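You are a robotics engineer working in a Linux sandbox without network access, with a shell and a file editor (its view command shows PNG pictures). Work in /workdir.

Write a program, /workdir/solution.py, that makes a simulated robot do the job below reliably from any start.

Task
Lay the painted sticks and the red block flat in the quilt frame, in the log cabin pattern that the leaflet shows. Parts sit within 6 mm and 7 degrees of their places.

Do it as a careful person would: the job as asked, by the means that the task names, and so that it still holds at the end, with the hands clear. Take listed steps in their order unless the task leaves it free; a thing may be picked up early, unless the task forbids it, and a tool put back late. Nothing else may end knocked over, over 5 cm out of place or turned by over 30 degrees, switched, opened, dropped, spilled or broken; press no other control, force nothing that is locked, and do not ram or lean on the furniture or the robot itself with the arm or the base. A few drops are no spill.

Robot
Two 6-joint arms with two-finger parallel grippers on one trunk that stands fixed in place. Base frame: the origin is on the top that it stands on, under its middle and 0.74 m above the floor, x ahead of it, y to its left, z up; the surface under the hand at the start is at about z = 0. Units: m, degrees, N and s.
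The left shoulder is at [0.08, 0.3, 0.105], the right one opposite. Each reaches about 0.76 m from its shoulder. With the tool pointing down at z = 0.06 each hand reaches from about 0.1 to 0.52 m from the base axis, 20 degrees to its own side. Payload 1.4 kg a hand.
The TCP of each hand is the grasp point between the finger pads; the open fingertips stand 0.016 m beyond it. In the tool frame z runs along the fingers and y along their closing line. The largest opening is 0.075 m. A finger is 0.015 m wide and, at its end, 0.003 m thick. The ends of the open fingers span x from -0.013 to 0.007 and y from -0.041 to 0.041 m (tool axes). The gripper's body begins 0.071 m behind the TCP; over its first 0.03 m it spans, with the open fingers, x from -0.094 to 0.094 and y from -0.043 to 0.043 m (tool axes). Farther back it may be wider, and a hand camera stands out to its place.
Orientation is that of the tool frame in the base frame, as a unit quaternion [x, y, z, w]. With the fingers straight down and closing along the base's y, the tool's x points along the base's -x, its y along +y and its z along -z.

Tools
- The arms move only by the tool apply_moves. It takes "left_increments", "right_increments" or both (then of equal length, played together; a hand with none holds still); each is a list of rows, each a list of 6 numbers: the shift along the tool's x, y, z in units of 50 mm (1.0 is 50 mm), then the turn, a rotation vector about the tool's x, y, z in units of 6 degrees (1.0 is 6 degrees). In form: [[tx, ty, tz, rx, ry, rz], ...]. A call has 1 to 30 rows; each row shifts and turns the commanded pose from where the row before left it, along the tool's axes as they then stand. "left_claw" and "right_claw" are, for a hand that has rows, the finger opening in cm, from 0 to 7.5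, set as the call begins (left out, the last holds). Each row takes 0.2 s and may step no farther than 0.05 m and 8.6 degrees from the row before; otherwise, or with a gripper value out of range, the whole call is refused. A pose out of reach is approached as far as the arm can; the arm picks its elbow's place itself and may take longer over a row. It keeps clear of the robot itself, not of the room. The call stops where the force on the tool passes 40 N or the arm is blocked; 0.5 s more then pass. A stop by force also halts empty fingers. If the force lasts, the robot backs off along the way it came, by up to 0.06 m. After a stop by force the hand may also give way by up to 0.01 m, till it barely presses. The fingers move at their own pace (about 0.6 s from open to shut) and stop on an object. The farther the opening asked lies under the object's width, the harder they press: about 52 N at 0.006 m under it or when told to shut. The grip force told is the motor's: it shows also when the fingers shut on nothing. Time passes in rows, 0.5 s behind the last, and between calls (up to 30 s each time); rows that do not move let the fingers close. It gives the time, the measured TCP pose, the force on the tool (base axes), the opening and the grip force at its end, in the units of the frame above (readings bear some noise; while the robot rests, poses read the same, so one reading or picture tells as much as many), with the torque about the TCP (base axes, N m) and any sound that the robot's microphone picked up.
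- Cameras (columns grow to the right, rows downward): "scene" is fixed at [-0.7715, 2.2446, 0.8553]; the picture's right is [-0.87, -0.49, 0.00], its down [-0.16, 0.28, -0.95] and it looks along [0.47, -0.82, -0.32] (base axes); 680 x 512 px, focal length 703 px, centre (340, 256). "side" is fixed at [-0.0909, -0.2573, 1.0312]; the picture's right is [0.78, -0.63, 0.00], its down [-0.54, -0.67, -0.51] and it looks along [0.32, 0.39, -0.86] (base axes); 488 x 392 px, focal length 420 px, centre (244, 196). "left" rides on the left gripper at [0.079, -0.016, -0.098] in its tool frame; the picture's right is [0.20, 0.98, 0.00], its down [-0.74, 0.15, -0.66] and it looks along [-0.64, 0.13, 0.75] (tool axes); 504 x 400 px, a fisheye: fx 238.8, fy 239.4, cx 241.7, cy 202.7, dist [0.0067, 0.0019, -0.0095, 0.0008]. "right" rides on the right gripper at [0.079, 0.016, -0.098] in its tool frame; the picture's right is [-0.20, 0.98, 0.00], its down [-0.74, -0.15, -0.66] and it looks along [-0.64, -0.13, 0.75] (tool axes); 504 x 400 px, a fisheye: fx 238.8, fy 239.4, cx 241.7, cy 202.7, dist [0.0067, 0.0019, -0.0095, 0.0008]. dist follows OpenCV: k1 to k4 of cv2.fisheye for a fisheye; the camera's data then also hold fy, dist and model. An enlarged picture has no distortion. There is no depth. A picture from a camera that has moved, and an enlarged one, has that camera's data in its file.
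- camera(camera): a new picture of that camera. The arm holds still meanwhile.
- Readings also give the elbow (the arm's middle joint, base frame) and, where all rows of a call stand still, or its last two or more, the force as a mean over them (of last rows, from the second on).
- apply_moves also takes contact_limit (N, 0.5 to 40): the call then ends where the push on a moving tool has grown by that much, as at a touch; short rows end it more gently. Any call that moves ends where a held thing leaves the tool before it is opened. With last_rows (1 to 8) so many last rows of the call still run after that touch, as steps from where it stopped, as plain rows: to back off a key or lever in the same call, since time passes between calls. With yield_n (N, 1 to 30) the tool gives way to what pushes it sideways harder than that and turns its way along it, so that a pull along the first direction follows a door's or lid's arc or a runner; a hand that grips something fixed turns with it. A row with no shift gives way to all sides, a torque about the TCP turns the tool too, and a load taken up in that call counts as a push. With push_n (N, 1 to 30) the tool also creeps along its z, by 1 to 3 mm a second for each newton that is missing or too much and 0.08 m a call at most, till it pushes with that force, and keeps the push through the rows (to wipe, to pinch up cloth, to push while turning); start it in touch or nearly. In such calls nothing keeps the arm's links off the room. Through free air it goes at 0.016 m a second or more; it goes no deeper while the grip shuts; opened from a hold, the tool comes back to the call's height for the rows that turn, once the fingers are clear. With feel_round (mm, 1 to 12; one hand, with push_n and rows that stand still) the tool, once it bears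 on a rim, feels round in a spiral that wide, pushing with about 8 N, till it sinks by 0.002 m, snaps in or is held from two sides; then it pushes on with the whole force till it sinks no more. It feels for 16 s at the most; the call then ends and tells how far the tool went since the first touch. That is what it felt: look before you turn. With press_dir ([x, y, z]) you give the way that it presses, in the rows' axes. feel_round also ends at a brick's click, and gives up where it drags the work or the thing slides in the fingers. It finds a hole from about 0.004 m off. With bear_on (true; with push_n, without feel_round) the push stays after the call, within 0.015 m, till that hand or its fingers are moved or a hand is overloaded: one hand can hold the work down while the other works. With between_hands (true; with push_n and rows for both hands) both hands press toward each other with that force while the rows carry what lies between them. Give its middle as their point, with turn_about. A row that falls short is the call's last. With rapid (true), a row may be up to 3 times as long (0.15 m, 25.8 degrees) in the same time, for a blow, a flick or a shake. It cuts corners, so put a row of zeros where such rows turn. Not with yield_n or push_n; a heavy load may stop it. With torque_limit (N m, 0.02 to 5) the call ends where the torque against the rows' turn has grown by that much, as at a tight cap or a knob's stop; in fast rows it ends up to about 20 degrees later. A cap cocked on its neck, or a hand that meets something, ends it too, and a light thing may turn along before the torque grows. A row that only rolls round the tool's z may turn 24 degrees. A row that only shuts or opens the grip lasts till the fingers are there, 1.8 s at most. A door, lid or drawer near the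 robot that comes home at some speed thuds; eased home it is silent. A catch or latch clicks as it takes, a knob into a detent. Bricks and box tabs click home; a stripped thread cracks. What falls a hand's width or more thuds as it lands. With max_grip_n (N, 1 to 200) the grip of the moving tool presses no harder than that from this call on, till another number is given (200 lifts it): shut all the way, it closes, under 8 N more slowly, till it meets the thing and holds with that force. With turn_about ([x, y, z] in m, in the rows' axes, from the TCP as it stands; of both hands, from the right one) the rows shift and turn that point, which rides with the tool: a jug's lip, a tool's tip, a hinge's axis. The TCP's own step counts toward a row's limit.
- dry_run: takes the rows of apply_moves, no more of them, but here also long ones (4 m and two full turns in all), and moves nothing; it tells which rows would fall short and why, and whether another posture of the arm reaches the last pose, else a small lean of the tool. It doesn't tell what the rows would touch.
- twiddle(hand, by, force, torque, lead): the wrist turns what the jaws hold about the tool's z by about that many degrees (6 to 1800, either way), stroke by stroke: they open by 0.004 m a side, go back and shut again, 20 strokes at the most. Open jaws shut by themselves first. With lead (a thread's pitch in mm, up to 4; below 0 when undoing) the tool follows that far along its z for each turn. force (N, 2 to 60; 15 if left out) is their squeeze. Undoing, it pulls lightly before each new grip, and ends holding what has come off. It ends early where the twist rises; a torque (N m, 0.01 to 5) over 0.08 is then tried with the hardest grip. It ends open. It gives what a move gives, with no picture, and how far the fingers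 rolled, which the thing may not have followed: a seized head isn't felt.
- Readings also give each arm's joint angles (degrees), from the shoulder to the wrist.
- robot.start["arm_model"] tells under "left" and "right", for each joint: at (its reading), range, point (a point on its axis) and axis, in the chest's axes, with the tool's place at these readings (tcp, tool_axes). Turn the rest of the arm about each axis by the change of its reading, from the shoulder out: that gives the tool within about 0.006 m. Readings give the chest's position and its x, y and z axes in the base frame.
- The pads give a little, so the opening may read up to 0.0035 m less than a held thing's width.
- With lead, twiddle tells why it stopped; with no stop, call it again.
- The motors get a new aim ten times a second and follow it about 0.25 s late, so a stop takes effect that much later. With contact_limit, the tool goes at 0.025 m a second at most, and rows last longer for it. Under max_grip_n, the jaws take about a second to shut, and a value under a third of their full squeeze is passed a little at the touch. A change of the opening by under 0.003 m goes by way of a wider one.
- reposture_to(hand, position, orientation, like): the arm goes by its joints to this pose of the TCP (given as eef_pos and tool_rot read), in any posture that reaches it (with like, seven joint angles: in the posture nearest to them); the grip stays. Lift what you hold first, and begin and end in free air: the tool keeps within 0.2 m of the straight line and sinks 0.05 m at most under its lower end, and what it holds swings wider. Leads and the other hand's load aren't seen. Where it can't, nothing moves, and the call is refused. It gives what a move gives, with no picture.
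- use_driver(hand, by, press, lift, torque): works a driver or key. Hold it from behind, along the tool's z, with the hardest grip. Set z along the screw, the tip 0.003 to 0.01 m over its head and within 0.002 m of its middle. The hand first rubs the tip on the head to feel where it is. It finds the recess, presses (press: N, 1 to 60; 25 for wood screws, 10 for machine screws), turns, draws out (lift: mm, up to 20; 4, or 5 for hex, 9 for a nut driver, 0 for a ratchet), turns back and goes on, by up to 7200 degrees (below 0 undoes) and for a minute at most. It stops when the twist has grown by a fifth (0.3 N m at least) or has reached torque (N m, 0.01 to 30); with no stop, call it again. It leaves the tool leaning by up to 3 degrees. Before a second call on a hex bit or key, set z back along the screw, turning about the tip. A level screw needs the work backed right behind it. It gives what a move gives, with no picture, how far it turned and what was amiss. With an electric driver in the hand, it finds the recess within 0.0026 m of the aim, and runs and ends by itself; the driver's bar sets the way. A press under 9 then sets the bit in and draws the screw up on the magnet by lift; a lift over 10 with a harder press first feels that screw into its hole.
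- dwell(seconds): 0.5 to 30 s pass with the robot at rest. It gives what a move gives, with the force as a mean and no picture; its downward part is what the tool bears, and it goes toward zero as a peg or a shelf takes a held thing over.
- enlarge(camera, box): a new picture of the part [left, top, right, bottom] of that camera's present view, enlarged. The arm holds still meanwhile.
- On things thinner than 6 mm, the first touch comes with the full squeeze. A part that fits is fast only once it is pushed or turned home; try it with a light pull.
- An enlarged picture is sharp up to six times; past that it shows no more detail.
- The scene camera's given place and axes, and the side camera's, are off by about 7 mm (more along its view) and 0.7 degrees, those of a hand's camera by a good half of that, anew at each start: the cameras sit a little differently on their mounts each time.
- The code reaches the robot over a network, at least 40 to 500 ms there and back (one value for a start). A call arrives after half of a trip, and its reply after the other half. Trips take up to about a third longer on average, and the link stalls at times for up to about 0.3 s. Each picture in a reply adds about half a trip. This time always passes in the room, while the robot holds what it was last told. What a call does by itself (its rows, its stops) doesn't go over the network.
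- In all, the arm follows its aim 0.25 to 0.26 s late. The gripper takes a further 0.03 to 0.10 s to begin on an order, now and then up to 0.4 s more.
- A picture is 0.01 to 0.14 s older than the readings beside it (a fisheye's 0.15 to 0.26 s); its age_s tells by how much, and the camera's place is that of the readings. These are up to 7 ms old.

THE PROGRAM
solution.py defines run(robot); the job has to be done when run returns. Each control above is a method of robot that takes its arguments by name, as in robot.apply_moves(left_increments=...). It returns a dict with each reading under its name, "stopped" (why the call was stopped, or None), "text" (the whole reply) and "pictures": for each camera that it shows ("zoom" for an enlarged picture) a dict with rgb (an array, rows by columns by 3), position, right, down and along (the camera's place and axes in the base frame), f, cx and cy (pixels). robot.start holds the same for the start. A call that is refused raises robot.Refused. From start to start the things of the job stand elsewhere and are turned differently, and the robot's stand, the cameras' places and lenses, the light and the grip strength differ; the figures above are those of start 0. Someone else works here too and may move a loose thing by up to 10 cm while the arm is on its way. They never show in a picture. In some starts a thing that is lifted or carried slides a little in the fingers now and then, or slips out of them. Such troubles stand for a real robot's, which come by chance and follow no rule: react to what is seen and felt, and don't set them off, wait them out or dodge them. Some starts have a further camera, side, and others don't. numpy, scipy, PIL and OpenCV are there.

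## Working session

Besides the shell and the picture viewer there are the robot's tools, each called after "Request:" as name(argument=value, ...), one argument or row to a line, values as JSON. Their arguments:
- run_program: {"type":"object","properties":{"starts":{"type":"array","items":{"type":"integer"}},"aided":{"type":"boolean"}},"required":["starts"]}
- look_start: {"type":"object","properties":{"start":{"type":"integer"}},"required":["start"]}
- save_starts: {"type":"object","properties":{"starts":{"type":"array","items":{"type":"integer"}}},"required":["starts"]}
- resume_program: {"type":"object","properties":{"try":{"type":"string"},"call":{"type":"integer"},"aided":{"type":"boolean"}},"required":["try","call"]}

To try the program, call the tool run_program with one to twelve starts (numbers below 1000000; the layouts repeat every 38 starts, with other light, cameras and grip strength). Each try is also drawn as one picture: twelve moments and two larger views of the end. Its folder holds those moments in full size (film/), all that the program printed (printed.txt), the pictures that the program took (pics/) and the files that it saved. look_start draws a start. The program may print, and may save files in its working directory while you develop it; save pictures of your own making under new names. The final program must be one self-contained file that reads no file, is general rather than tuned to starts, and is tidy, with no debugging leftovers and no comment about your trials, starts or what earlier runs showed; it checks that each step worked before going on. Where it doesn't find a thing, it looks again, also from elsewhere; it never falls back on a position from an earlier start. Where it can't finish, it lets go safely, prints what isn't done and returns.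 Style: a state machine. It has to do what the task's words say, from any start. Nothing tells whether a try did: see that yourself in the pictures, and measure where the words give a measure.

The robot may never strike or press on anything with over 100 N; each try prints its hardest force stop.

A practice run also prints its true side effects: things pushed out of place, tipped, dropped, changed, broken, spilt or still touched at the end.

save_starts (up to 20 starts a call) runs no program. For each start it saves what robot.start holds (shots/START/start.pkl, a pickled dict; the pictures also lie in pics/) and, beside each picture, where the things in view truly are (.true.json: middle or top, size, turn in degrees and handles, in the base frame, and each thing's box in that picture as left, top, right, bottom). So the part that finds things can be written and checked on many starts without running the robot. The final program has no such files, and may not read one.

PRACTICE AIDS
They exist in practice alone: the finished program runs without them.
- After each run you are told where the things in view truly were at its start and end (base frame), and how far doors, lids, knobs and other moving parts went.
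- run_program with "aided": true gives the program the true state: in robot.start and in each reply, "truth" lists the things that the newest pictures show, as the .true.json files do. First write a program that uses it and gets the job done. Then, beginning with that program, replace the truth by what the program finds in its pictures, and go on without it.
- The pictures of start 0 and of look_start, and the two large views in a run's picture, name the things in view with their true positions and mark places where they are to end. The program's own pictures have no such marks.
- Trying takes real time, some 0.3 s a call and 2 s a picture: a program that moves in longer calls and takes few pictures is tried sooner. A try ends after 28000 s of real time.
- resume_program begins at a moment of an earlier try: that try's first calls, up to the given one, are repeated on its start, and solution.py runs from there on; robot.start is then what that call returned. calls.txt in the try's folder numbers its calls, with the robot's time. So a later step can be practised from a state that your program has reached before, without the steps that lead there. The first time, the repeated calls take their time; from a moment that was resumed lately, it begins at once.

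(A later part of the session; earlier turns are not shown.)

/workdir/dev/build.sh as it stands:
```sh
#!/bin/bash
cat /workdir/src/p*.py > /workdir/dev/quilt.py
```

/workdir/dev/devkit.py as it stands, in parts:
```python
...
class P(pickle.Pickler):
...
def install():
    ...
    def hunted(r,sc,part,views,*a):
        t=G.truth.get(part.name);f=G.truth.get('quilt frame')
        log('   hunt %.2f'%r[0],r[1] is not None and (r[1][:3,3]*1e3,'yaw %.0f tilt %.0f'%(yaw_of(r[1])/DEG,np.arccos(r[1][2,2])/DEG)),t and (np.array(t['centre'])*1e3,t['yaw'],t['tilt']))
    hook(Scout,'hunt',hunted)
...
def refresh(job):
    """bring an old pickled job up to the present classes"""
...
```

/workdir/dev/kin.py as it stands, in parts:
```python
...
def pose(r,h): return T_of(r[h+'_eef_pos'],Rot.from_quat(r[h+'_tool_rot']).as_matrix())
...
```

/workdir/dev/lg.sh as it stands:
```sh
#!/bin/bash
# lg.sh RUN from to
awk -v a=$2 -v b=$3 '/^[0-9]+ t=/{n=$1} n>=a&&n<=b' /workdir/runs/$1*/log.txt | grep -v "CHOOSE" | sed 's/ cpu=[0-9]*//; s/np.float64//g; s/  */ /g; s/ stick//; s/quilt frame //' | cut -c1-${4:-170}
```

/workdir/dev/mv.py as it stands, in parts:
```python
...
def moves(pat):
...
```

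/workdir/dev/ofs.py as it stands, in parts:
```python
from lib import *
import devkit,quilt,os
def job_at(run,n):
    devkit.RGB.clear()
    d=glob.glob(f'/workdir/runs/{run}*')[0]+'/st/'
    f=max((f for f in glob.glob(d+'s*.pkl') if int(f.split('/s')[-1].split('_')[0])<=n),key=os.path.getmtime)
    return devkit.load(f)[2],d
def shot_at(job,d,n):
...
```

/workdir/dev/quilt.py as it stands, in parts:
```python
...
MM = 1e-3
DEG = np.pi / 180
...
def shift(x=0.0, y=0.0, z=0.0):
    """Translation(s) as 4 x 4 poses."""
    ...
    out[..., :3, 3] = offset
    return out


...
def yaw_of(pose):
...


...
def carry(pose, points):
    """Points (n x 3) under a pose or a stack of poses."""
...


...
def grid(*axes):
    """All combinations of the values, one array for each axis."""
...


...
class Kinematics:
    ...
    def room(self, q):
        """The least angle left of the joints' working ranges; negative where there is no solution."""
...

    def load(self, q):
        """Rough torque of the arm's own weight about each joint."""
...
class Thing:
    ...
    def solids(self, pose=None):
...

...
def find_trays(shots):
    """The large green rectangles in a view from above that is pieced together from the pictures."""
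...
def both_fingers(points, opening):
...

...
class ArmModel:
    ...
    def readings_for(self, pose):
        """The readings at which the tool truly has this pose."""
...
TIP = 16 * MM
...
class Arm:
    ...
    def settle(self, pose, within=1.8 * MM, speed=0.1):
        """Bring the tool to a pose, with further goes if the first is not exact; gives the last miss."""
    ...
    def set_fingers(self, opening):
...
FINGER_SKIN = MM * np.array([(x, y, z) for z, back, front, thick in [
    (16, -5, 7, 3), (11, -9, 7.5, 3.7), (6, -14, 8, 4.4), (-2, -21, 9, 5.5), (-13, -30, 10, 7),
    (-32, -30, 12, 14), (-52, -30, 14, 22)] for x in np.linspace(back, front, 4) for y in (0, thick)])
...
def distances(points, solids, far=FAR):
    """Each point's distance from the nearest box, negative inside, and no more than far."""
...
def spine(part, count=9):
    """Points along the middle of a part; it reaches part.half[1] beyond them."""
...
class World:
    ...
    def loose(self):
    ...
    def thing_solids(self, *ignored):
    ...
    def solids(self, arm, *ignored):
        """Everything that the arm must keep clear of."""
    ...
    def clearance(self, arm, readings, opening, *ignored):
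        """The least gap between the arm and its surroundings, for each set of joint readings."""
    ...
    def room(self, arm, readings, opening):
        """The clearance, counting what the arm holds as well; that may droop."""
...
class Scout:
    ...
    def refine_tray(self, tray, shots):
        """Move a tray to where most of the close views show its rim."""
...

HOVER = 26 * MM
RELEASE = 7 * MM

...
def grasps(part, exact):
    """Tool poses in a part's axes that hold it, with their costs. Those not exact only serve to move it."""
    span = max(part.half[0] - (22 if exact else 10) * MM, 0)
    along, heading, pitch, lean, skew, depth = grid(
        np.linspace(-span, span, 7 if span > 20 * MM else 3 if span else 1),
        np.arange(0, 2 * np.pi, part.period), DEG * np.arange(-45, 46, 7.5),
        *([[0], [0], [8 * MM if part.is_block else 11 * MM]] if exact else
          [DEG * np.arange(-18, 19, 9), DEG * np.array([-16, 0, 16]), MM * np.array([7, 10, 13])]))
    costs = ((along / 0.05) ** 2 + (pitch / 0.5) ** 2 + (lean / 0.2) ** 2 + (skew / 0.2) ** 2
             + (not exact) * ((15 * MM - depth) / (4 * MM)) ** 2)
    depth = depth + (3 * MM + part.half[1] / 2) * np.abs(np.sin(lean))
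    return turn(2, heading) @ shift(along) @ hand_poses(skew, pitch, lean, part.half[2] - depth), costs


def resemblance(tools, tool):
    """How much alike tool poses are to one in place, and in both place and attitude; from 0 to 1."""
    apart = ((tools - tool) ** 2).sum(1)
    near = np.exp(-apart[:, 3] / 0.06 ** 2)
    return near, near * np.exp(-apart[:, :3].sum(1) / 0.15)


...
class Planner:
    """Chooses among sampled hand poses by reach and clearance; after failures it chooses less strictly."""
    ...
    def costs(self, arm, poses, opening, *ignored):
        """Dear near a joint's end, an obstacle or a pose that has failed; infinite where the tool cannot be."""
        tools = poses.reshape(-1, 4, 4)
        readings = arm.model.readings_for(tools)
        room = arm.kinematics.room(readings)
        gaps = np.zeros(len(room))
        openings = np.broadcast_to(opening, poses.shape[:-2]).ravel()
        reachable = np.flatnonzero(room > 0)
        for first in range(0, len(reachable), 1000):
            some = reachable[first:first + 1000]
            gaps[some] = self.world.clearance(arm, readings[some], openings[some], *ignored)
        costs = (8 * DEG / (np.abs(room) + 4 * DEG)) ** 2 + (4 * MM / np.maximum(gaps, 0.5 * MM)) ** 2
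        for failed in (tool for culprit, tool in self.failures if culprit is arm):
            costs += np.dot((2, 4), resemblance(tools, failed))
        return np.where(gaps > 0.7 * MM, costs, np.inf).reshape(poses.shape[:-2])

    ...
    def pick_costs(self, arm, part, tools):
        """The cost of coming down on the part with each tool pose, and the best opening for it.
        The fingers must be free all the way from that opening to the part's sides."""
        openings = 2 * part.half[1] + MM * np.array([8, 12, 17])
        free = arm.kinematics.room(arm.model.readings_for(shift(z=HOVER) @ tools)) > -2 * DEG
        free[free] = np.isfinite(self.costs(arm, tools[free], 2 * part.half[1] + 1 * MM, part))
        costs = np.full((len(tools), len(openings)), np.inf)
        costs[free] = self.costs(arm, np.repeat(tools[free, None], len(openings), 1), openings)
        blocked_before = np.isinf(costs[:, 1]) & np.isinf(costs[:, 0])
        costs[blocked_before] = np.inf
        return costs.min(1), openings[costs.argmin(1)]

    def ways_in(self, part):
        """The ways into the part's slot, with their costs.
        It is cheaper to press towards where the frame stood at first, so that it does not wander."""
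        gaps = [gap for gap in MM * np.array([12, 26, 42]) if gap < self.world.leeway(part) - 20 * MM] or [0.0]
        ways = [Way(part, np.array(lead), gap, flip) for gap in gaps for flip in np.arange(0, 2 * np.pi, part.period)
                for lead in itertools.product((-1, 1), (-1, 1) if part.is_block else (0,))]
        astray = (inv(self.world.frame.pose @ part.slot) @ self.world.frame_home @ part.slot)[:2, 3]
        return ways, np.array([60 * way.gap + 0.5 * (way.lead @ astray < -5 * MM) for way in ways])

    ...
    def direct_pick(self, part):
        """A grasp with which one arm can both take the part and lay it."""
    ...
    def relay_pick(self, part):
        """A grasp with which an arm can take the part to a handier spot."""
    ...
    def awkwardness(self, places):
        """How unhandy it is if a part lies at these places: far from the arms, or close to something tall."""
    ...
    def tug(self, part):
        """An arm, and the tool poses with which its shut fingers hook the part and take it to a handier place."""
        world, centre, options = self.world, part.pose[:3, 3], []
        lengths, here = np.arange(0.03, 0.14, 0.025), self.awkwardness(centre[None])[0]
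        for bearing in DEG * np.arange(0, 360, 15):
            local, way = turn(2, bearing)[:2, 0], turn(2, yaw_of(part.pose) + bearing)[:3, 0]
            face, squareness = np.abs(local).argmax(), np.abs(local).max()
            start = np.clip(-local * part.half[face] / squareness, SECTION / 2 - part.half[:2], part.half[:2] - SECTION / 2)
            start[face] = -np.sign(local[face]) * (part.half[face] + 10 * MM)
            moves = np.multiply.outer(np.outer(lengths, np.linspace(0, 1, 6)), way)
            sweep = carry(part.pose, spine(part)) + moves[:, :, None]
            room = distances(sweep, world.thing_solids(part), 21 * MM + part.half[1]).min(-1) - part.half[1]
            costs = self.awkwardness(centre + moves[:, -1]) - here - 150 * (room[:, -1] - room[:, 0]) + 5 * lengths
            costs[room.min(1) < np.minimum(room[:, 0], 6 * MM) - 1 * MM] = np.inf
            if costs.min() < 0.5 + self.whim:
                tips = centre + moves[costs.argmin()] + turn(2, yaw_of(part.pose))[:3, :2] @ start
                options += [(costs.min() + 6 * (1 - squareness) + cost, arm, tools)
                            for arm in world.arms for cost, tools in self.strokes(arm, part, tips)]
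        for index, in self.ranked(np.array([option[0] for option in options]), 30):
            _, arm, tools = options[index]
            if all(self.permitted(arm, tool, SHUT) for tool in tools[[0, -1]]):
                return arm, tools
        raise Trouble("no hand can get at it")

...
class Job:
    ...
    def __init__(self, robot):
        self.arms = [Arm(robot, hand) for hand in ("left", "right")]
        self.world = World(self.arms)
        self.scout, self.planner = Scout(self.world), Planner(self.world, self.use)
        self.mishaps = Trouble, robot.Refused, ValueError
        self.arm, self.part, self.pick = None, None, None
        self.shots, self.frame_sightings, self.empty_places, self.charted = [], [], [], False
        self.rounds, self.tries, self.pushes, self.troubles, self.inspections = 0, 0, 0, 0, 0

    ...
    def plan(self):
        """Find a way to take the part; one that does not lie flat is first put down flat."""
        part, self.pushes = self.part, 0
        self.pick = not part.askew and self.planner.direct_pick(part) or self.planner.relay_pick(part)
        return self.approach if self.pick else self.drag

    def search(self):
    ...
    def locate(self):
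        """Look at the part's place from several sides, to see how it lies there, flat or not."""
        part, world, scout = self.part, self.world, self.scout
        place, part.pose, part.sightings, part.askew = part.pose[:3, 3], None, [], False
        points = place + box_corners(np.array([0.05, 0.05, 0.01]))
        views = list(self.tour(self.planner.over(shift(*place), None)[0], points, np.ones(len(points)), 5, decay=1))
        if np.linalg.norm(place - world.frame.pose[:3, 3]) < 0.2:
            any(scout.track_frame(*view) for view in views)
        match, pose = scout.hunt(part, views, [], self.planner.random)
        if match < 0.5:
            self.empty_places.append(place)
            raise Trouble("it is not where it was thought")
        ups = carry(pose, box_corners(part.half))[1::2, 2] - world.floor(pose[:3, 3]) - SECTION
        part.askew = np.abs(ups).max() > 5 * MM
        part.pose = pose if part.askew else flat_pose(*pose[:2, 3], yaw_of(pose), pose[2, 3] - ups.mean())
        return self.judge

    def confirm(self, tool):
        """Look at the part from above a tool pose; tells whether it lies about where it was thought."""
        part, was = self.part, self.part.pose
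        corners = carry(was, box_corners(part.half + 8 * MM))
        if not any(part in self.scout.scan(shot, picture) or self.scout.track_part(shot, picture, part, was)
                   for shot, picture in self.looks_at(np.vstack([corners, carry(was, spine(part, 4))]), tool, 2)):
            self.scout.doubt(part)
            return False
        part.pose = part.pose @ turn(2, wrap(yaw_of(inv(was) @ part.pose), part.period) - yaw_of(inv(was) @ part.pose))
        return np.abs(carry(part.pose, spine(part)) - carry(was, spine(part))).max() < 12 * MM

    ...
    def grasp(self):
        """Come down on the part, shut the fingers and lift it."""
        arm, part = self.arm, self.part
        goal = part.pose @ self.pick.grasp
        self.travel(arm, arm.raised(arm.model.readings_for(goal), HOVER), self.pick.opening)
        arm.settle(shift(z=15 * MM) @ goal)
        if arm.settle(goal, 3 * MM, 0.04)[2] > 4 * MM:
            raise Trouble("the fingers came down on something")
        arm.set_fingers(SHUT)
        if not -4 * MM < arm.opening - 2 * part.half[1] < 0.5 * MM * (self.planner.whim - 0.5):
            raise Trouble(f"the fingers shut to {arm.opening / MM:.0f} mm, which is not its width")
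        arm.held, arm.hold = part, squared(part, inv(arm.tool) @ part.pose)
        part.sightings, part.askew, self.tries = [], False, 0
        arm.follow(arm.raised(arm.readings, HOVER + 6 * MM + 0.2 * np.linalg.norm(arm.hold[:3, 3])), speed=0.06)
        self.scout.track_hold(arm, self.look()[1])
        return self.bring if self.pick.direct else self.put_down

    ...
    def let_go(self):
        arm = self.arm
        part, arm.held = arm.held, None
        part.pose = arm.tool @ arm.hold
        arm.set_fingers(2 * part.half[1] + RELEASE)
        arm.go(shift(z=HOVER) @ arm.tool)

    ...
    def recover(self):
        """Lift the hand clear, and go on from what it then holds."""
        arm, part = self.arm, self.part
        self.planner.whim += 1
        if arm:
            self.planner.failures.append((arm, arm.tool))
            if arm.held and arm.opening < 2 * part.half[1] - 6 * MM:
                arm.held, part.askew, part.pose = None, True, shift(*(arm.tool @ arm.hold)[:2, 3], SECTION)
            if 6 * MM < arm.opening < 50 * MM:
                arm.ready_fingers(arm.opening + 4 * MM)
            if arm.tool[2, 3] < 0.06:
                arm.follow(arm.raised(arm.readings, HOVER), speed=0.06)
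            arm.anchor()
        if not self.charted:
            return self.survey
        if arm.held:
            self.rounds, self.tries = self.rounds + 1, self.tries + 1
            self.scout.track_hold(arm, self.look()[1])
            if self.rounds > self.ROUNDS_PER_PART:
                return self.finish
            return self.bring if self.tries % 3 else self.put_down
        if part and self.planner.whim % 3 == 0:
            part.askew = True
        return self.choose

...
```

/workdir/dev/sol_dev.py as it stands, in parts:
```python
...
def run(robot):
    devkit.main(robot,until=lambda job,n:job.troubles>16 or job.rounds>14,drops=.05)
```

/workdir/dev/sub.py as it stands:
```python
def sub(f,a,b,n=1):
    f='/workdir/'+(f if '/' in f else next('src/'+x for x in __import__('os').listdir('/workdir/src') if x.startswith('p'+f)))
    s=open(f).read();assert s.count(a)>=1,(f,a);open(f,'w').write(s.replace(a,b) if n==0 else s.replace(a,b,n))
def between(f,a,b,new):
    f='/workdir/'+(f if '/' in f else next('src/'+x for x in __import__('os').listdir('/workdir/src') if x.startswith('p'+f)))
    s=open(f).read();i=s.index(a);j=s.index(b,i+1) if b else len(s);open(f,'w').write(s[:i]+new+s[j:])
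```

View /workdir/v/a.png

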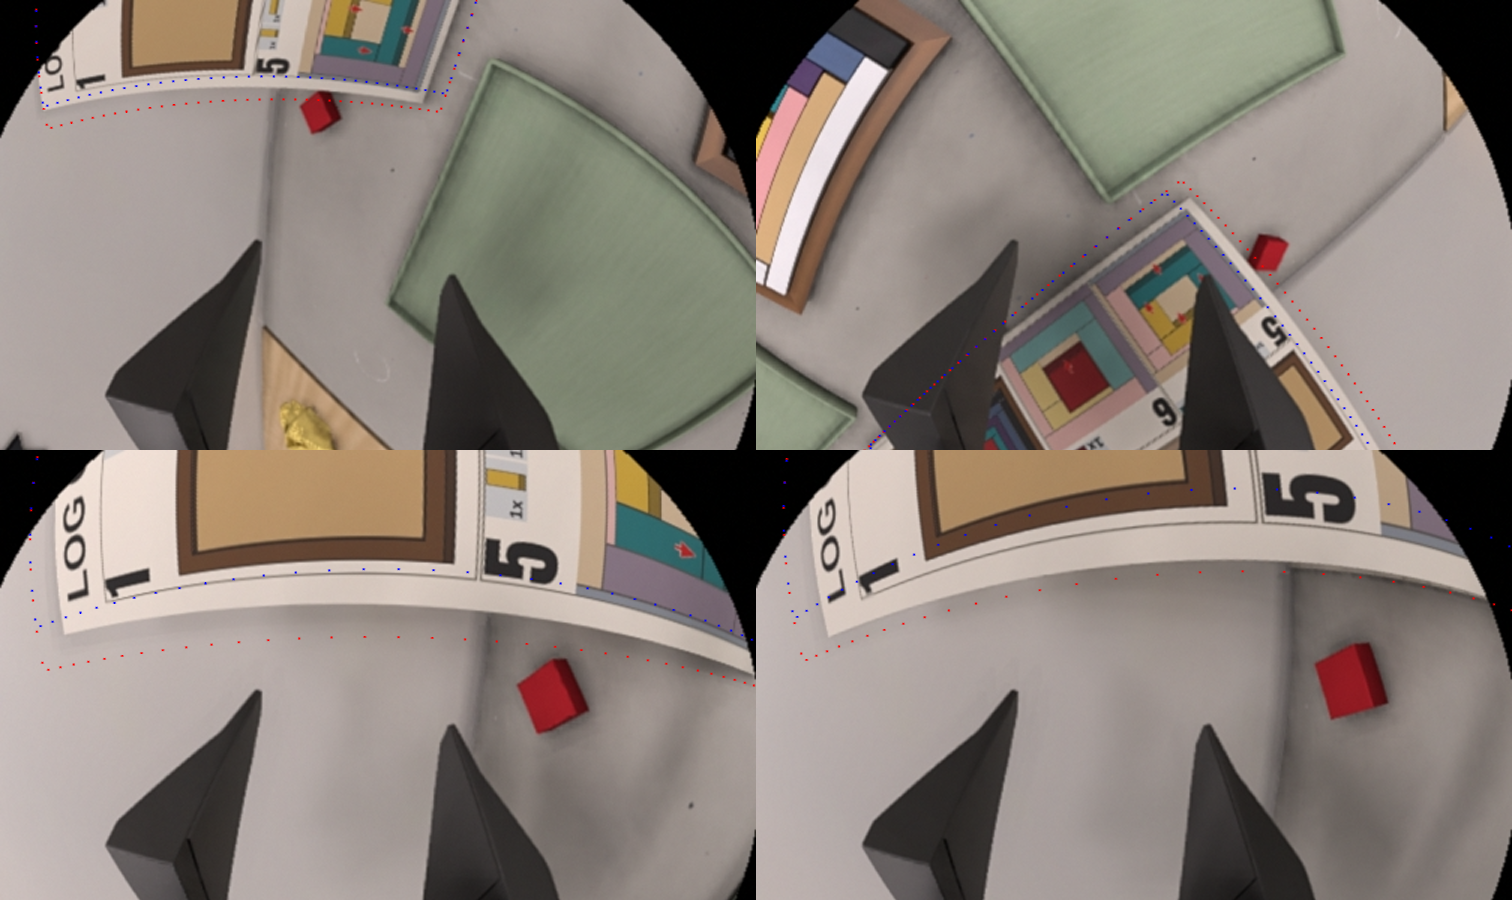

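```bash
cd /workdir; F='look\|fit \|anchor\|PLAN\|RECOVER\|DEV\|dry\|> 7[45]'; dev/lg.sh 027_start52 1064 1135 170 | grep -v "$F" | head -50; echo; dev/lg.sh 027_start60 999 1060 170 | grep -v "$F" | head -44; for a in "52 1064 1135" "60 999 1075"; do set -- $a; grep -h "^   look" runs/027_start$1/log.txt | awk -v a=$2 -v b=$3 '$2>a&&$2<b{printf "%s ",$2}'; echo; done
```

```text
1064 t=1747 JUDGE short teal 
 offset [ 0.6 -0.3 -0.4 0.2 0.2 -0.9]
 fingers 1065 25.6 -> 25.7
1067 t=1750 APPROACH long yellow at [380.7 230.5 10.8] yaw 8 left RELAY grasp [-20.9 -2.4 17.9] z [0.26, 0.15, -0.95] open 26
 fingers 1072 25.6 -> 25.8
1074 t=1759 APPROACH long yellow at [379.4 231.8 9.9] yaw 9 left RELAY grasp [-18.9 -4.9 16.3] z [0.13, 0.31, -0.94] open 26
1078 t=1764 GRASP long yellow 
 fingers 1079 25.6 -> 25.5
 go 1082 settle miss [ 0.3 -1.7 0.4] F [-4.1, 2.5, -0.4]
 go 1083 settle miss [ 1. -1.5 0.3] F [1.2, -0.8, 0.5]
 go 1084 settle miss [ 0.5 -1.8 -0.4] F [1.4, -2.1, 2.0]
 go 1085 settle miss [ 1.8 -1.7 -1.4] F [0.0, -0.7, 2.3]
 fingers 1086 0.0 -> 17.4
 TROUBLE the fingers shut to 17 mm, which is not its width
 fingers 1087 21.4 -> 21.3
 fingers 1092 34.6 -> 35.1
 fingers 1094 24.6 -> 24.8
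1095 t=1789 APPROACH long yellow at [379.4 231.3 9.8] yaw 9 right RELAY grasp [-23.9 -2.7 16.8] z [0.45, 0.17, -0.88] open 35
 fingers 1104 25.6 -> 25.3
1106 t=1810 APPROACH long yellow at [379.9 231.6 7.8] yaw 8 left RELAY grasp [-23.9 -4.3 17.8] z [0.44, 0.27, -0.86] open 26
1110 t=1817 GRASP long yellow 
 fingers 1111 29.6 -> 29.9
 go 1114 settle miss [ 0.4 -0.8 0.4] F [-2.3, 1.8, -0.9]
 go 1115 settle miss [ 0.1 -0.9 1.5] F [-0.7, -0.7, 1.3]
 STOP 1116 stopped in row 1 (left hand): the force on the tool passed its limit at 40 N (the readings are from after the stop); the commanded pose is now the measured one
 TROUBLE the left arm was stopped: stopped in row 1 (left hand): the force on the tool passed its limit at 40 N (the readings are from after the stop); the commanded pose
 fingers 1117 21.7 -> 21.8
 fingers 1122 34.6 -> 35.1
 fingers 1124 24.6 -> 24.9
1125 t=1837 APPROACH long yellow at [379.6 229.6 10.2] yaw 8 right RELAY grasp [-7.1 -2.7 16.8] z [0.45, 0.17, -0.88] open 35
1131 t=1848 DRAG long yellow at [388.9 235. 8.4] yaw 4
 fingers 1132 0.0 -> 0.1
 tug right move [425.6 237.5 295.9 228.8] lean [39. 35.5 32. 28.7 28.7 25.6]
 fingers 1139 0.0 -> 0.3
 go 1142 drag miss [-2.5 1.6 3.7] F [1.1, 1.2, 1.5]
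 go 1143 drag miss [5.3 2.5 4.3] F [-2.5, -7.8, -1.3]

999 t=1679 JUDGE short teal 
 offset [-0.1 -0.2 0.7 -0.2 0.7 -0.1]
 fingers 1000 34.6 -> 34.6
 fingers 1002 24.6 -> 24.4
1003 t=1684 APPROACH long yellow at [518.3 516.1 9.3] yaw 80 left direct grasp [-8.9 0. 14.8] z [0.26, 0.0, -0.97] open 35
1007 t=1691 GRASP long yellow 
 fingers 1008 34.6 -> 34.6
 go 1011 settle miss [-0.5 -1.2 -1.2] F [-1.9, -1.2, -0.9]
 go 1012 settle miss [-2.6 -1.6 -3.1] F [10.0, 3.9, 4.6]
 go 1013 settle miss [-0.4 -1.1 1.8] F [5.5, 1.8, 1.7]
 fingers 1014 0.0 -> 21.5
 TROUBLE the fingers shut to 21 mm, which is not its width
 fingers 1015 25.5 -> 25.5
 fingers 1018 29.6 -> 29.5
 fingers 1020 24.6 -> 24.7
1021 t=1715 APPROACH long yellow at [518.3 516.5 8.5] yaw 81 left direct grasp [-8. 0. 14.7] z [0.5, 0.0, -0.87] open 30
1025 t=1719 GRASP long yellow 
 fingers 1026 34.6 -> 35.3
 go 1029 settle miss [ 1.2 -2.3 -1. ] F [-7.5, -1.7, -1.8]
 go 1030 settle miss [ 1.4 -2.6 -0.2] F [1.3, -0.1, 0.6]
 go 1031 settle miss [ 1.2 -2.3 -0.2] F [4.3, 1.7, 0.1]
 go 1032 settle miss [ 1.1 -2.2 1.6] F [0.6, -0.5, 1.5]
 fingers 1033 0.0 -> 21.0
 TROUBLE the fingers shut to 21 mm, which is not its width
 fingers 1034 25.0 -> 25.2
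 fingers 1037 34.6 -> 33.9
 fingers 1039 24.6 -> 24.3
1040 t=1744 APPROACH long yellow at [516.7 515.7 9.9] yaw 78 left direct grasp [-8.9 0. 14.8] z [0.26, 0.0, -0.97] open 35
1044 t=1749 GRASP long yellow 
 fingers 1045 34.6 -> 35.0
 go 1048 settle miss [ 0.1 -1.6 0.1] F [-8.8, -3.0, -2.6]
 go 1049 settle miss [ 1.1 -1.1 -2.7] F [5.1, 1.6, 0.8]
 go 1050 settle miss [ 0.5 -1.8 -1.9] F [11.0, 5.2, 2.5]
 fingers 1051 0.0 -> 21.7
 TROUBLE the fingers shut to 22 mm, which is not its width
 fingers 1052 25.7 -> 25.4
1054 t=1768 LOCATE long yellow 
 hunt 0.81 (array([515.4, 515.6, 12.5]), 'yaw 74 tilt 12') (array([524., 518., 9.]), 78.0, 0)
1071 1078 1100 1110 1131 
1007 1025 1044 1058 1061 1064 1068 1071 
```

```bash
cd /workdir; python dev/show.py 1 027_52 1078 1110 1131 027_60 1007 1044 1061 && echo ok; python - <<'E'
import pickle
for s,ns in ((52,(1078,1110,1131)),(60,(1007,1025,1044))):
    for n in ns:
        t=pickle.load(open(f'/workdir/runs/027_start{s}/st/l{n}.shot','rb'))['truth'];print(s,n,[(t[k]['centre'],t[k]['yaw']) for k in('long yellow stick','quilt frame') if k in t])
E
grep -h "leaflet \[" runs/027_start{52,60}/log.txt | sed 's/np.float64//g; s/array//g'; sed -n '/^1114\|^1115\|^1116/p' runs/027_start52/calls.txt | cut -c1-300
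```

```text
ok
52 1078 [([0.384, 0.232, 0.009], -171.0), ([0.313, 0.083, 0.01], -95.0)]
52 1110 [([0.384, 0.23, 0.009], -172.0), ([0.313, 0.083, 0.01], -95.0)]
52 1131 [([0.393, 0.235, 0.009], -176.0), ([0.313, 0.083, 0.01], -95.0)]
60 1007 [([0.523, 0.518, 0.009], 80.0), ([0.302, 0.223, 0.01], -88.0)]
60 1025 [([0.521, 0.518, 0.009], 78.0), ([0.302, 0.223, 0.01], -88.0)]
60 1044 [([0.523, 0.518, 0.009], 78.0), ([0.302, 0.223, 0.01], -88.0)]
   leaflet [533.3  97.8] trays [(([348. , 384.5]), (139.0), (159.0)), (([ 348. , -194.5]), (159.0), (136.0))] frame [309.8  83.8] [11, 12]
   leaflet [529.2 244.4] trays [(([348.7, 533.2]), (166.0), (141.0)), (([348. , -44.5]), (159.0), (136.0))] frame [297.6 222.5] [9, 11]
1114 1822.3 s apply_moves
1115 1824.2 s apply_moves
1116 1825.0 s apply_moves
```

View /workdir/v/a.png

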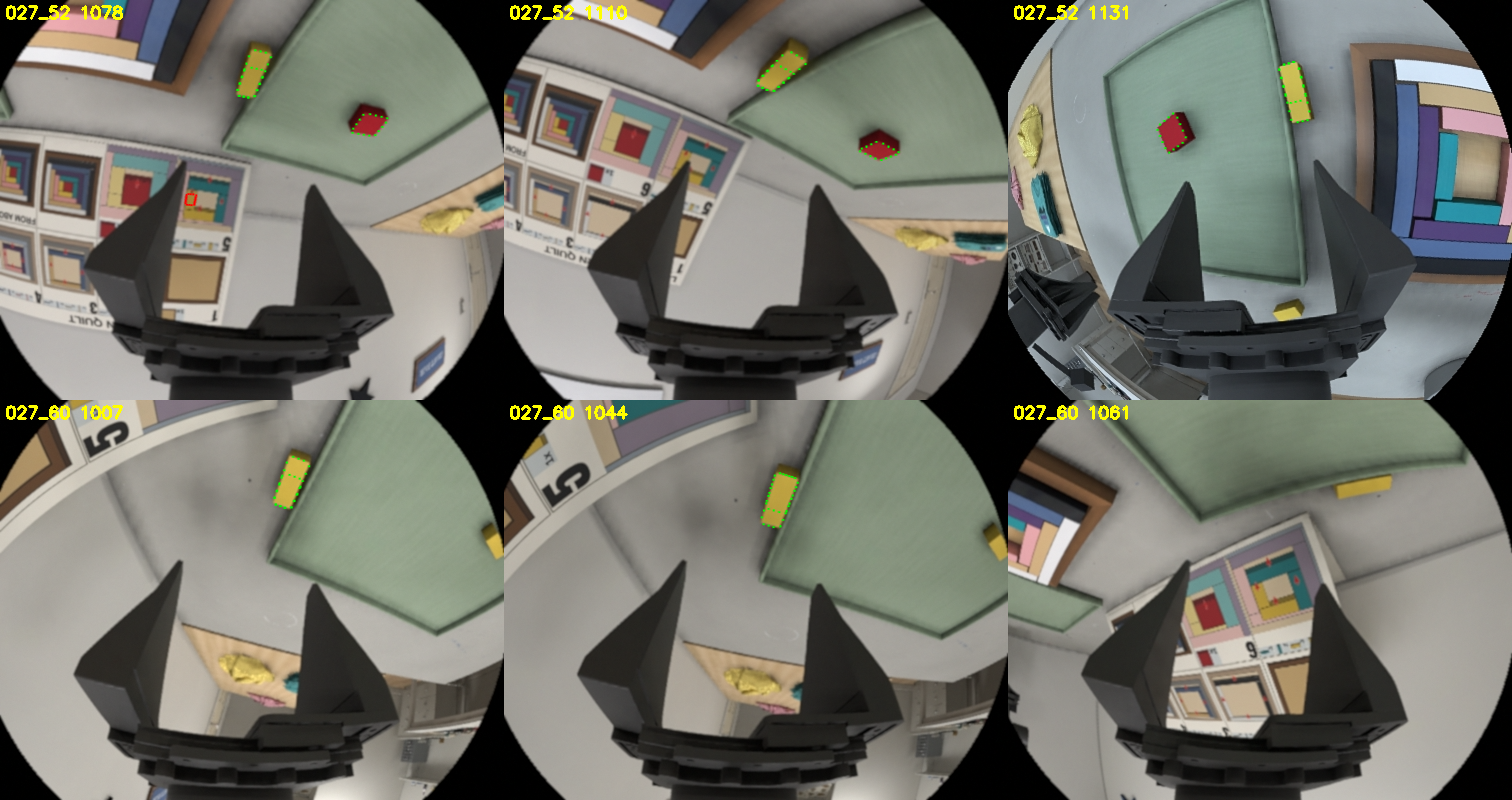

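```bash
cd /workdir/dev; cat > e7.py <<'E'
from sub import *
sub('80','''    along, heading, pitch, lean, skew, depth = grid(''','''    skews = np.arange(-45, 46, 15) if part.is_block else np.array([-16, 0, 16])
    along, heading, pitch, lean, skew, depth = grid(''')
sub('80','DEG * np.array([-16, 0, 16]), MM','DEG * skews, MM')
between('80','        openings = 2 * part.half[1] + MM','    def ways_in','''        openings = 2 * part.half[1] + MM * np.array([1, 8, 12, 17] + [24, 32] * part.is_block)
        free = arm.kinematics.room(arm.model.readings_for(shift(z=HOVER) @ tools)) > -2 * DEG
        costs = np.full((len(tools), len(openings)), np.inf)
        for column, opening in zip(costs.T, openings):
            column[free] = self.costs(arm, tools[free], opening, part)
            free &= np.isfinite(column)
            if free.any():
                skin = carry(tools[free], both_fingers(FINGER_SKIN, opening).reshape(-1, 3))
                column[free] += closeness(distances(skin, part.solids()).min(1))
        return costs.min(1), openings[costs.argmin(1)]

''')
sub('80','''        costs = (8 * DEG / (np.abs(room) + 4 * DEG)) ** 2 + (4 * MM / np.maximum(gaps, 0.5 * MM)) ** 2
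''','''        costs = (8 * DEG / (np.abs(room) + 4 * DEG)) ** 2 + closeness(gaps)
''')
sub('80','return np.where(gaps > 0.7 * MM, costs, np.inf).reshape(poses.shape[:-2])','return costs.reshape(poses.shape[:-2])')
sub('80','def resemblance(','''def closeness(gaps):
    """The cost of passing something with these gaps."""
    return np.where(gaps > 0.7 * MM, (4 * MM / np.maximum(gaps, 0.7 * MM)) ** 2, np.inf)


def resemblance(''')
sub('80','''            costs = self.awkwardness(centre + moves[:, -1]) - here - 150 * (room[:, -1] - room[:, 0]) + 5 * lengths
            costs[room.min(1) < np.minimum(room[:, 0], 6 * MM) - 1 * MM] = np.inf
''','''            worse = self.awkwardness(centre + moves[:, -1]) - here
            costs = worse - 150 * (room[:, -1] - room[:, 0]) + 5 * lengths
            costs[(room.min(1) < np.minimum(room[:, 0], 6 * MM) - 1 * MM) | (worse > 2.5)] = np.inf
''')
sub('90','''        part, self.pushes = self.part, 0
        self.pick = not''','''        part, self.pushes = self.part, 0
        if self.fumbles > 1:
            return self.drag
        self.pick = not''')
sub('90','self.rounds, self.tries, self.pushes, self.troubles, self.inspections = 0, 0, 0, 0, 0','self.rounds = self.tries = self.fumbles = self.pushes = self.troubles = self.inspections = 0')
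sub('90','''        arm.settle(shift(z=15 * MM) @ goal)
''','''        self.fumbles += 1
        arm.settle(shift(z=15 * MM) @ goal)
''')
sub('90','''        if not -4 * MM < arm.opening - 2 * part.half[1] < 0.5 * MM * (self.planner.whim - 0.5):
''','''        excess = 16 * MM if part.is_block and not self.pick.direct else min(self.planner.whim - 0.5, 4) * 0.5 * MM
        if not -4 * MM < arm.opening - 2 * part.half[1] < excess:
''')
sub('90','part.sightings, part.askew, self.tries = [], False, 0','part.sightings, part.askew, self.tries, self.fumbles = [], False, 0, 0')
sub('90','''        part, was = self.part, self.part.pose
        arm, tools = self.planner.tug(part)''','''        part, was, self.fumbles = self.part, self.part.pose, 0
        arm, tools = self.planner.tug(part)''')
sub('90','arm.set_fingers(2 * part.half[1] + RELEASE)','arm.set_fingers(max(arm.opening, 2 * part.half[1]) + RELEASE)')
sub('90','if 6 * MM < arm.opening < 50 * MM:','if 6 * MM < arm.opening < 60 * MM:')
sub('90','''        part.askew = np.abs(ups).max() > 5 * MM
''','''        propped = distances(carry(pose, spine(part)), world.thing_solids(part)).min() < part.half[1] + 10 * MM
        part.askew = np.abs(ups).max() > (5 if propped else 14) * MM
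''')
E
python e7.py; grep -n "def both_fingers" -A4 ../src/p50*; ./build.sh; cat > t68.py <<'E'
from ofs import *
class Fake:
    Refused=Trouble
Planner.permitted=lambda s,*a:True
for a in sys.argv[1:]:
    run,n=a.split(':');job,d=job_at(run.replace('_','_start'),int(n));devkit.refresh(job);w=job.world;P=job.planner;p=job.part if job.part not in w.laid else w.loose()[0]
    w.trays=find_trays(job.shots)
    for t in w.trays: job.scout.refine_tray(t,job.shots)
    P.whim=0;P.failures=[];t0=time.time()
    k=P.direct_pick(p) or P.relay_pick(p);print(a,p.name,p.pose[:3,3]*1e3,'yaw %.0f'%(yaw_of(p.pose)/DEG),'%.1fs'%(time.time()-t0))
    if k: T=p.pose@k.grasp;print('  ',k.arm.hand,k.direct,k.opening,'tip',carry(T,[(0,0,TIP)])*1e3,'z',T[:3,2],'y',T[:3,1],P.pick_costs(k.arm,p,T[None]))
    try:
        r=P.tug(p);print('   tug',r[0].hand,(carry(r[1][[0,-1]],[(0,0,TIP)])[:,0,:2]*1e3).ravel(),np.arccos(-r[1][:,2,2])/DEG)
    except Trouble as e: print('  ',e)
E
python t68.py 027_76:1335 027_50:1098 027_50:1174 > /tmp/o1 2>&1 & python t68.py 027_56:1003 027_52:1078 027_60:1007 > /tmp/o2 2>&1; wait; cat /tmp/o1 /tmp/o2
```

```text
10:def both_fingers(points, opening):
11-    return (points + (0, opening / 2, 0)) * np.array([[(1, -1, 1)], [(1, 1, 1)]])
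12-
13-
14-@dataclass
027_76:1335 red block [661.8 558.9   9.1] yaw 47 0.3s
   tug left [649.5 532.5 646.6 612.4] [60.2 60.2 60.2 56.8 60.2 56.8]
027_50:1098 long teal stick [513.8  16.6   9.4] yaw 87 0.4s
   tug left [515.9  62.4 543.8 -64.6] [12. 16. 20. 24. 28. 32.]
027_50:1174 long teal stick [ 512.8 -100.3    9.2] yaw 86 0.6s
   tug right [ 516.3  -54.7  531.  -133.3] [8.3 8.3 4.5 4.5 4.5 4.5]
027_56:1003 long teal stick [521.3  19.    8.5] yaw 74 1.6s
   right False 0.0296 tip [[528.2  43.9   7.9]] z [ 0.2  0.6 -0.8] y [-1.   0.3  0. ] (array([1.8]), array([0.]))
   tug right [533.6  63.1 532.3 -66.9] [21.7 18.2 18.2 14.8 11.8 11.8]
027_52:1078 long yellow stick [379.4 231.3   9.8] yaw 9 1.2s
   left False 0.0256 tip [[362.8 228.8  10.9]] z [ 0.5  0.2 -0.9] y [-0.1  1.   0.2] (array([6.1]), array([0.]))
   tug left [415.8 236.8 388.3 224.8] [5. 5. 5. 5. 5. 5.]
027_60:1007 long yellow stick [518.3 516.5   8.5] yaw 81 0.2s
   tug left [512.2 480.2 535.  530.3] [ 8.  8.  8. 12. 12. 12.]
```

```bash
cd /workdir/dev; python - <<'E'
from sub import *
sub('80','DEG * np.arange(-45, 46, 7.5),','DEG * np.r_[-48, -45:46:7.5, 48],')
E
./build.sh; cat > t69.py <<'E'
from ofs import *
np.set_printoptions(precision=2)
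for run,n in (('027_start76',1335),('020_start38',1102)):
  job,d=job_at(run,n);devkit.refresh(job);w=job.world;P=job.planner;p=w.parts[-1];arm=job.arms[0];P.failures=[]
  print(p.pose[:3,3]*1e3,yaw_of(p.pose)/DEG,w.leaflet.pose[:2,3]*1e3,yaw_of(w.leaflet.pose)/DEG)
  G,c=grasps(p,False);T=p.pose@G;q=arm.model.readings_for(T);room=arm.kinematics.room(q);up=arm.kinematics.room(arm.model.readings_for(shift(z=HOVER)@T))
  ok=room>0;print(ok.sum(),(ok&(up>-2*DEG)).sum())
  g=np.array([w.clearance(arm,q[ok],o,p) for o in(.037,.053,.06,.068)]).T;pc,op=P.pick_costs(arm,p,T[ok])
  for i in np.argsort(-g[:,2])[:6]: print(g[i]*1e3,'room %.1f %.1f'%(room[ok][i]/DEG,up[ok][i]/DEG),'tip',(carry(T[ok][i],[(0,0,TIP)])[0]-p.pose[:3,3]*(1,1,0))*1e3,'z',T[ok][i][:3,2],'y',T[ok][i][:3,1],pc[i],op[i])
  print(np.sort(pc)[:5])
E
python t69.py
```

```text
[661.84 558.95   9.13] 47.05654117433495 [545.83 288.89] 2.0
441 364
[ 3.85  3.85  2.35 -1.65] room 6.8 -7.0 tip [ 5.32  5.72 15.37] z [ 0.74  0.03 -0.67] y [-0.04  1.   -0.  ] inf 0.03660000000000001
[ 0.85  0.85  0.85 -1.65] room 7.7 -4.0 tip [ 5.32  5.71 12.37] z [ 0.74  0.03 -0.67] y [-0.04  1.   -0.  ] inf 0.03660000000000001
[-2.15 -2.15 -2.15 -2.15] room 8.5 -1.8 tip [5.31 5.71 9.37] z [ 0.74  0.03 -0.67] y [-0.04  1.   -0.  ] inf 0.03660000000000001
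[-2.9 -2.9 -2.9 -2.9] room 3.6 -57.3 tip [-5.7   5.32 15.18] z [ 0.71  0.02 -0.71] y [-0.04  1.   -0.  ] inf 0.03660000000000001
[-1.17 -1.17 -3.17 -7.17] room 0.7 -57.3 tip [ 0.01  0.   12.17] z [ 0.71  0.02 -0.71] y [-0.04  1.   -0.  ] inf 0.03660000000000001
[-1.17 -1.17 -3.17 -7.17] room 0.7 -57.3 tip [ 0.01  0.   12.17] z [ 0.71  0.02 -0.71] y [-0.04  1.   -0.  ] inf 0.03660000000000001
[inf inf inf inf inf]
[661.04 557.59  10.49] 47.62885059286891 [545.83 288.89] 0.0
463 382
[ 1.63  1.63  1.63 -1.25] room 10.7 1.5 tip [ 5.25  5.76 13.76] z [ 0.74  0.03 -0.67] y [-0.05  1.    0.  ] inf 0.03660000000000001
[ 1.63  1.63  1.63 -1.25] room 9.9 -0.1 tip [ 5.25  5.76 16.76] z [ 0.74  0.03 -0.67] y [-0.05  1.    0.  ] inf 0.03660000000000001
[-1.07 -1.07 -1.07 -1.25] room 11.4 3.0 tip [ 5.26  5.76 10.76] z [ 0.74  0.03 -0.67] y [-0.05  1.    0.  ] inf 0.03660000000000001
[-1.85 -1.85 -1.85 -1.85] room 7.3 -7.7 tip [-5.77  5.25 16.53] z [ 0.71  0.03 -0.71] y [-0.05  1.    0.  ] inf 0.03660000000000001
[-1.75 -1.75 -2.93 -6.92] room 3.7 -57.3 tip [-0.   -0.   16.54] z [ 0.71  0.03 -0.71] y [-0.05  1.    0.  ] inf 0.03660000000000001
[-1.75 -1.75 -2.93 -6.92] room 3.7 -57.3 tip [-0.   -0.   16.54] z [ 0.71  0.03 -0.71] y [-0.05  1.    0.  ] inf 0.03660000000000001
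[inf inf inf inf inf]
```

```bash
cd /workdir/dev; python - <<'E'
from sub import *
sub('80','[24, 32] * part.is_block','[22, 27, 32] * part.is_block')
sub('80','free = arm.kinematics.room(arm.model.readings_for(shift(z=HOVER) @ tools)) > -2 * DEG','free = arm.kinematics.room(arm.model.readings_for(shift(z=AIM) @ tools)) > -2 * DEG')
sub('80','HOVER = 26 * MM\n','HOVER, AIM = 26 * MM, 15 * MM\n')
sub('90','arm.settle(shift(z=15 * MM) @ goal)','arm.settle(shift(z=AIM) @ goal)')
sub('dev/sol_dev.py',',drops=.05','')
E
./build.sh; python t69.py | grep -v tip; cp sol_dev.py ../solution.py; cat ../solution.py
```

```text
[661.84 558.95   9.13] 47.05654117433495 [545.83 288.89] 2.0
441 364
[42.26 49.77   inf   inf   inf]
[661.04 557.59  10.49] 47.62885059286891 [545.83 288.89] 0.0
463 382
[35.17 35.22   inf   inf   inf]
import sys
sys.path.insert(0,'/workdir/dev')
import devkit
def run(robot):
    devkit.main(robot,until=lambda job,n:job.troubles>16 or job.rounds>14)
```

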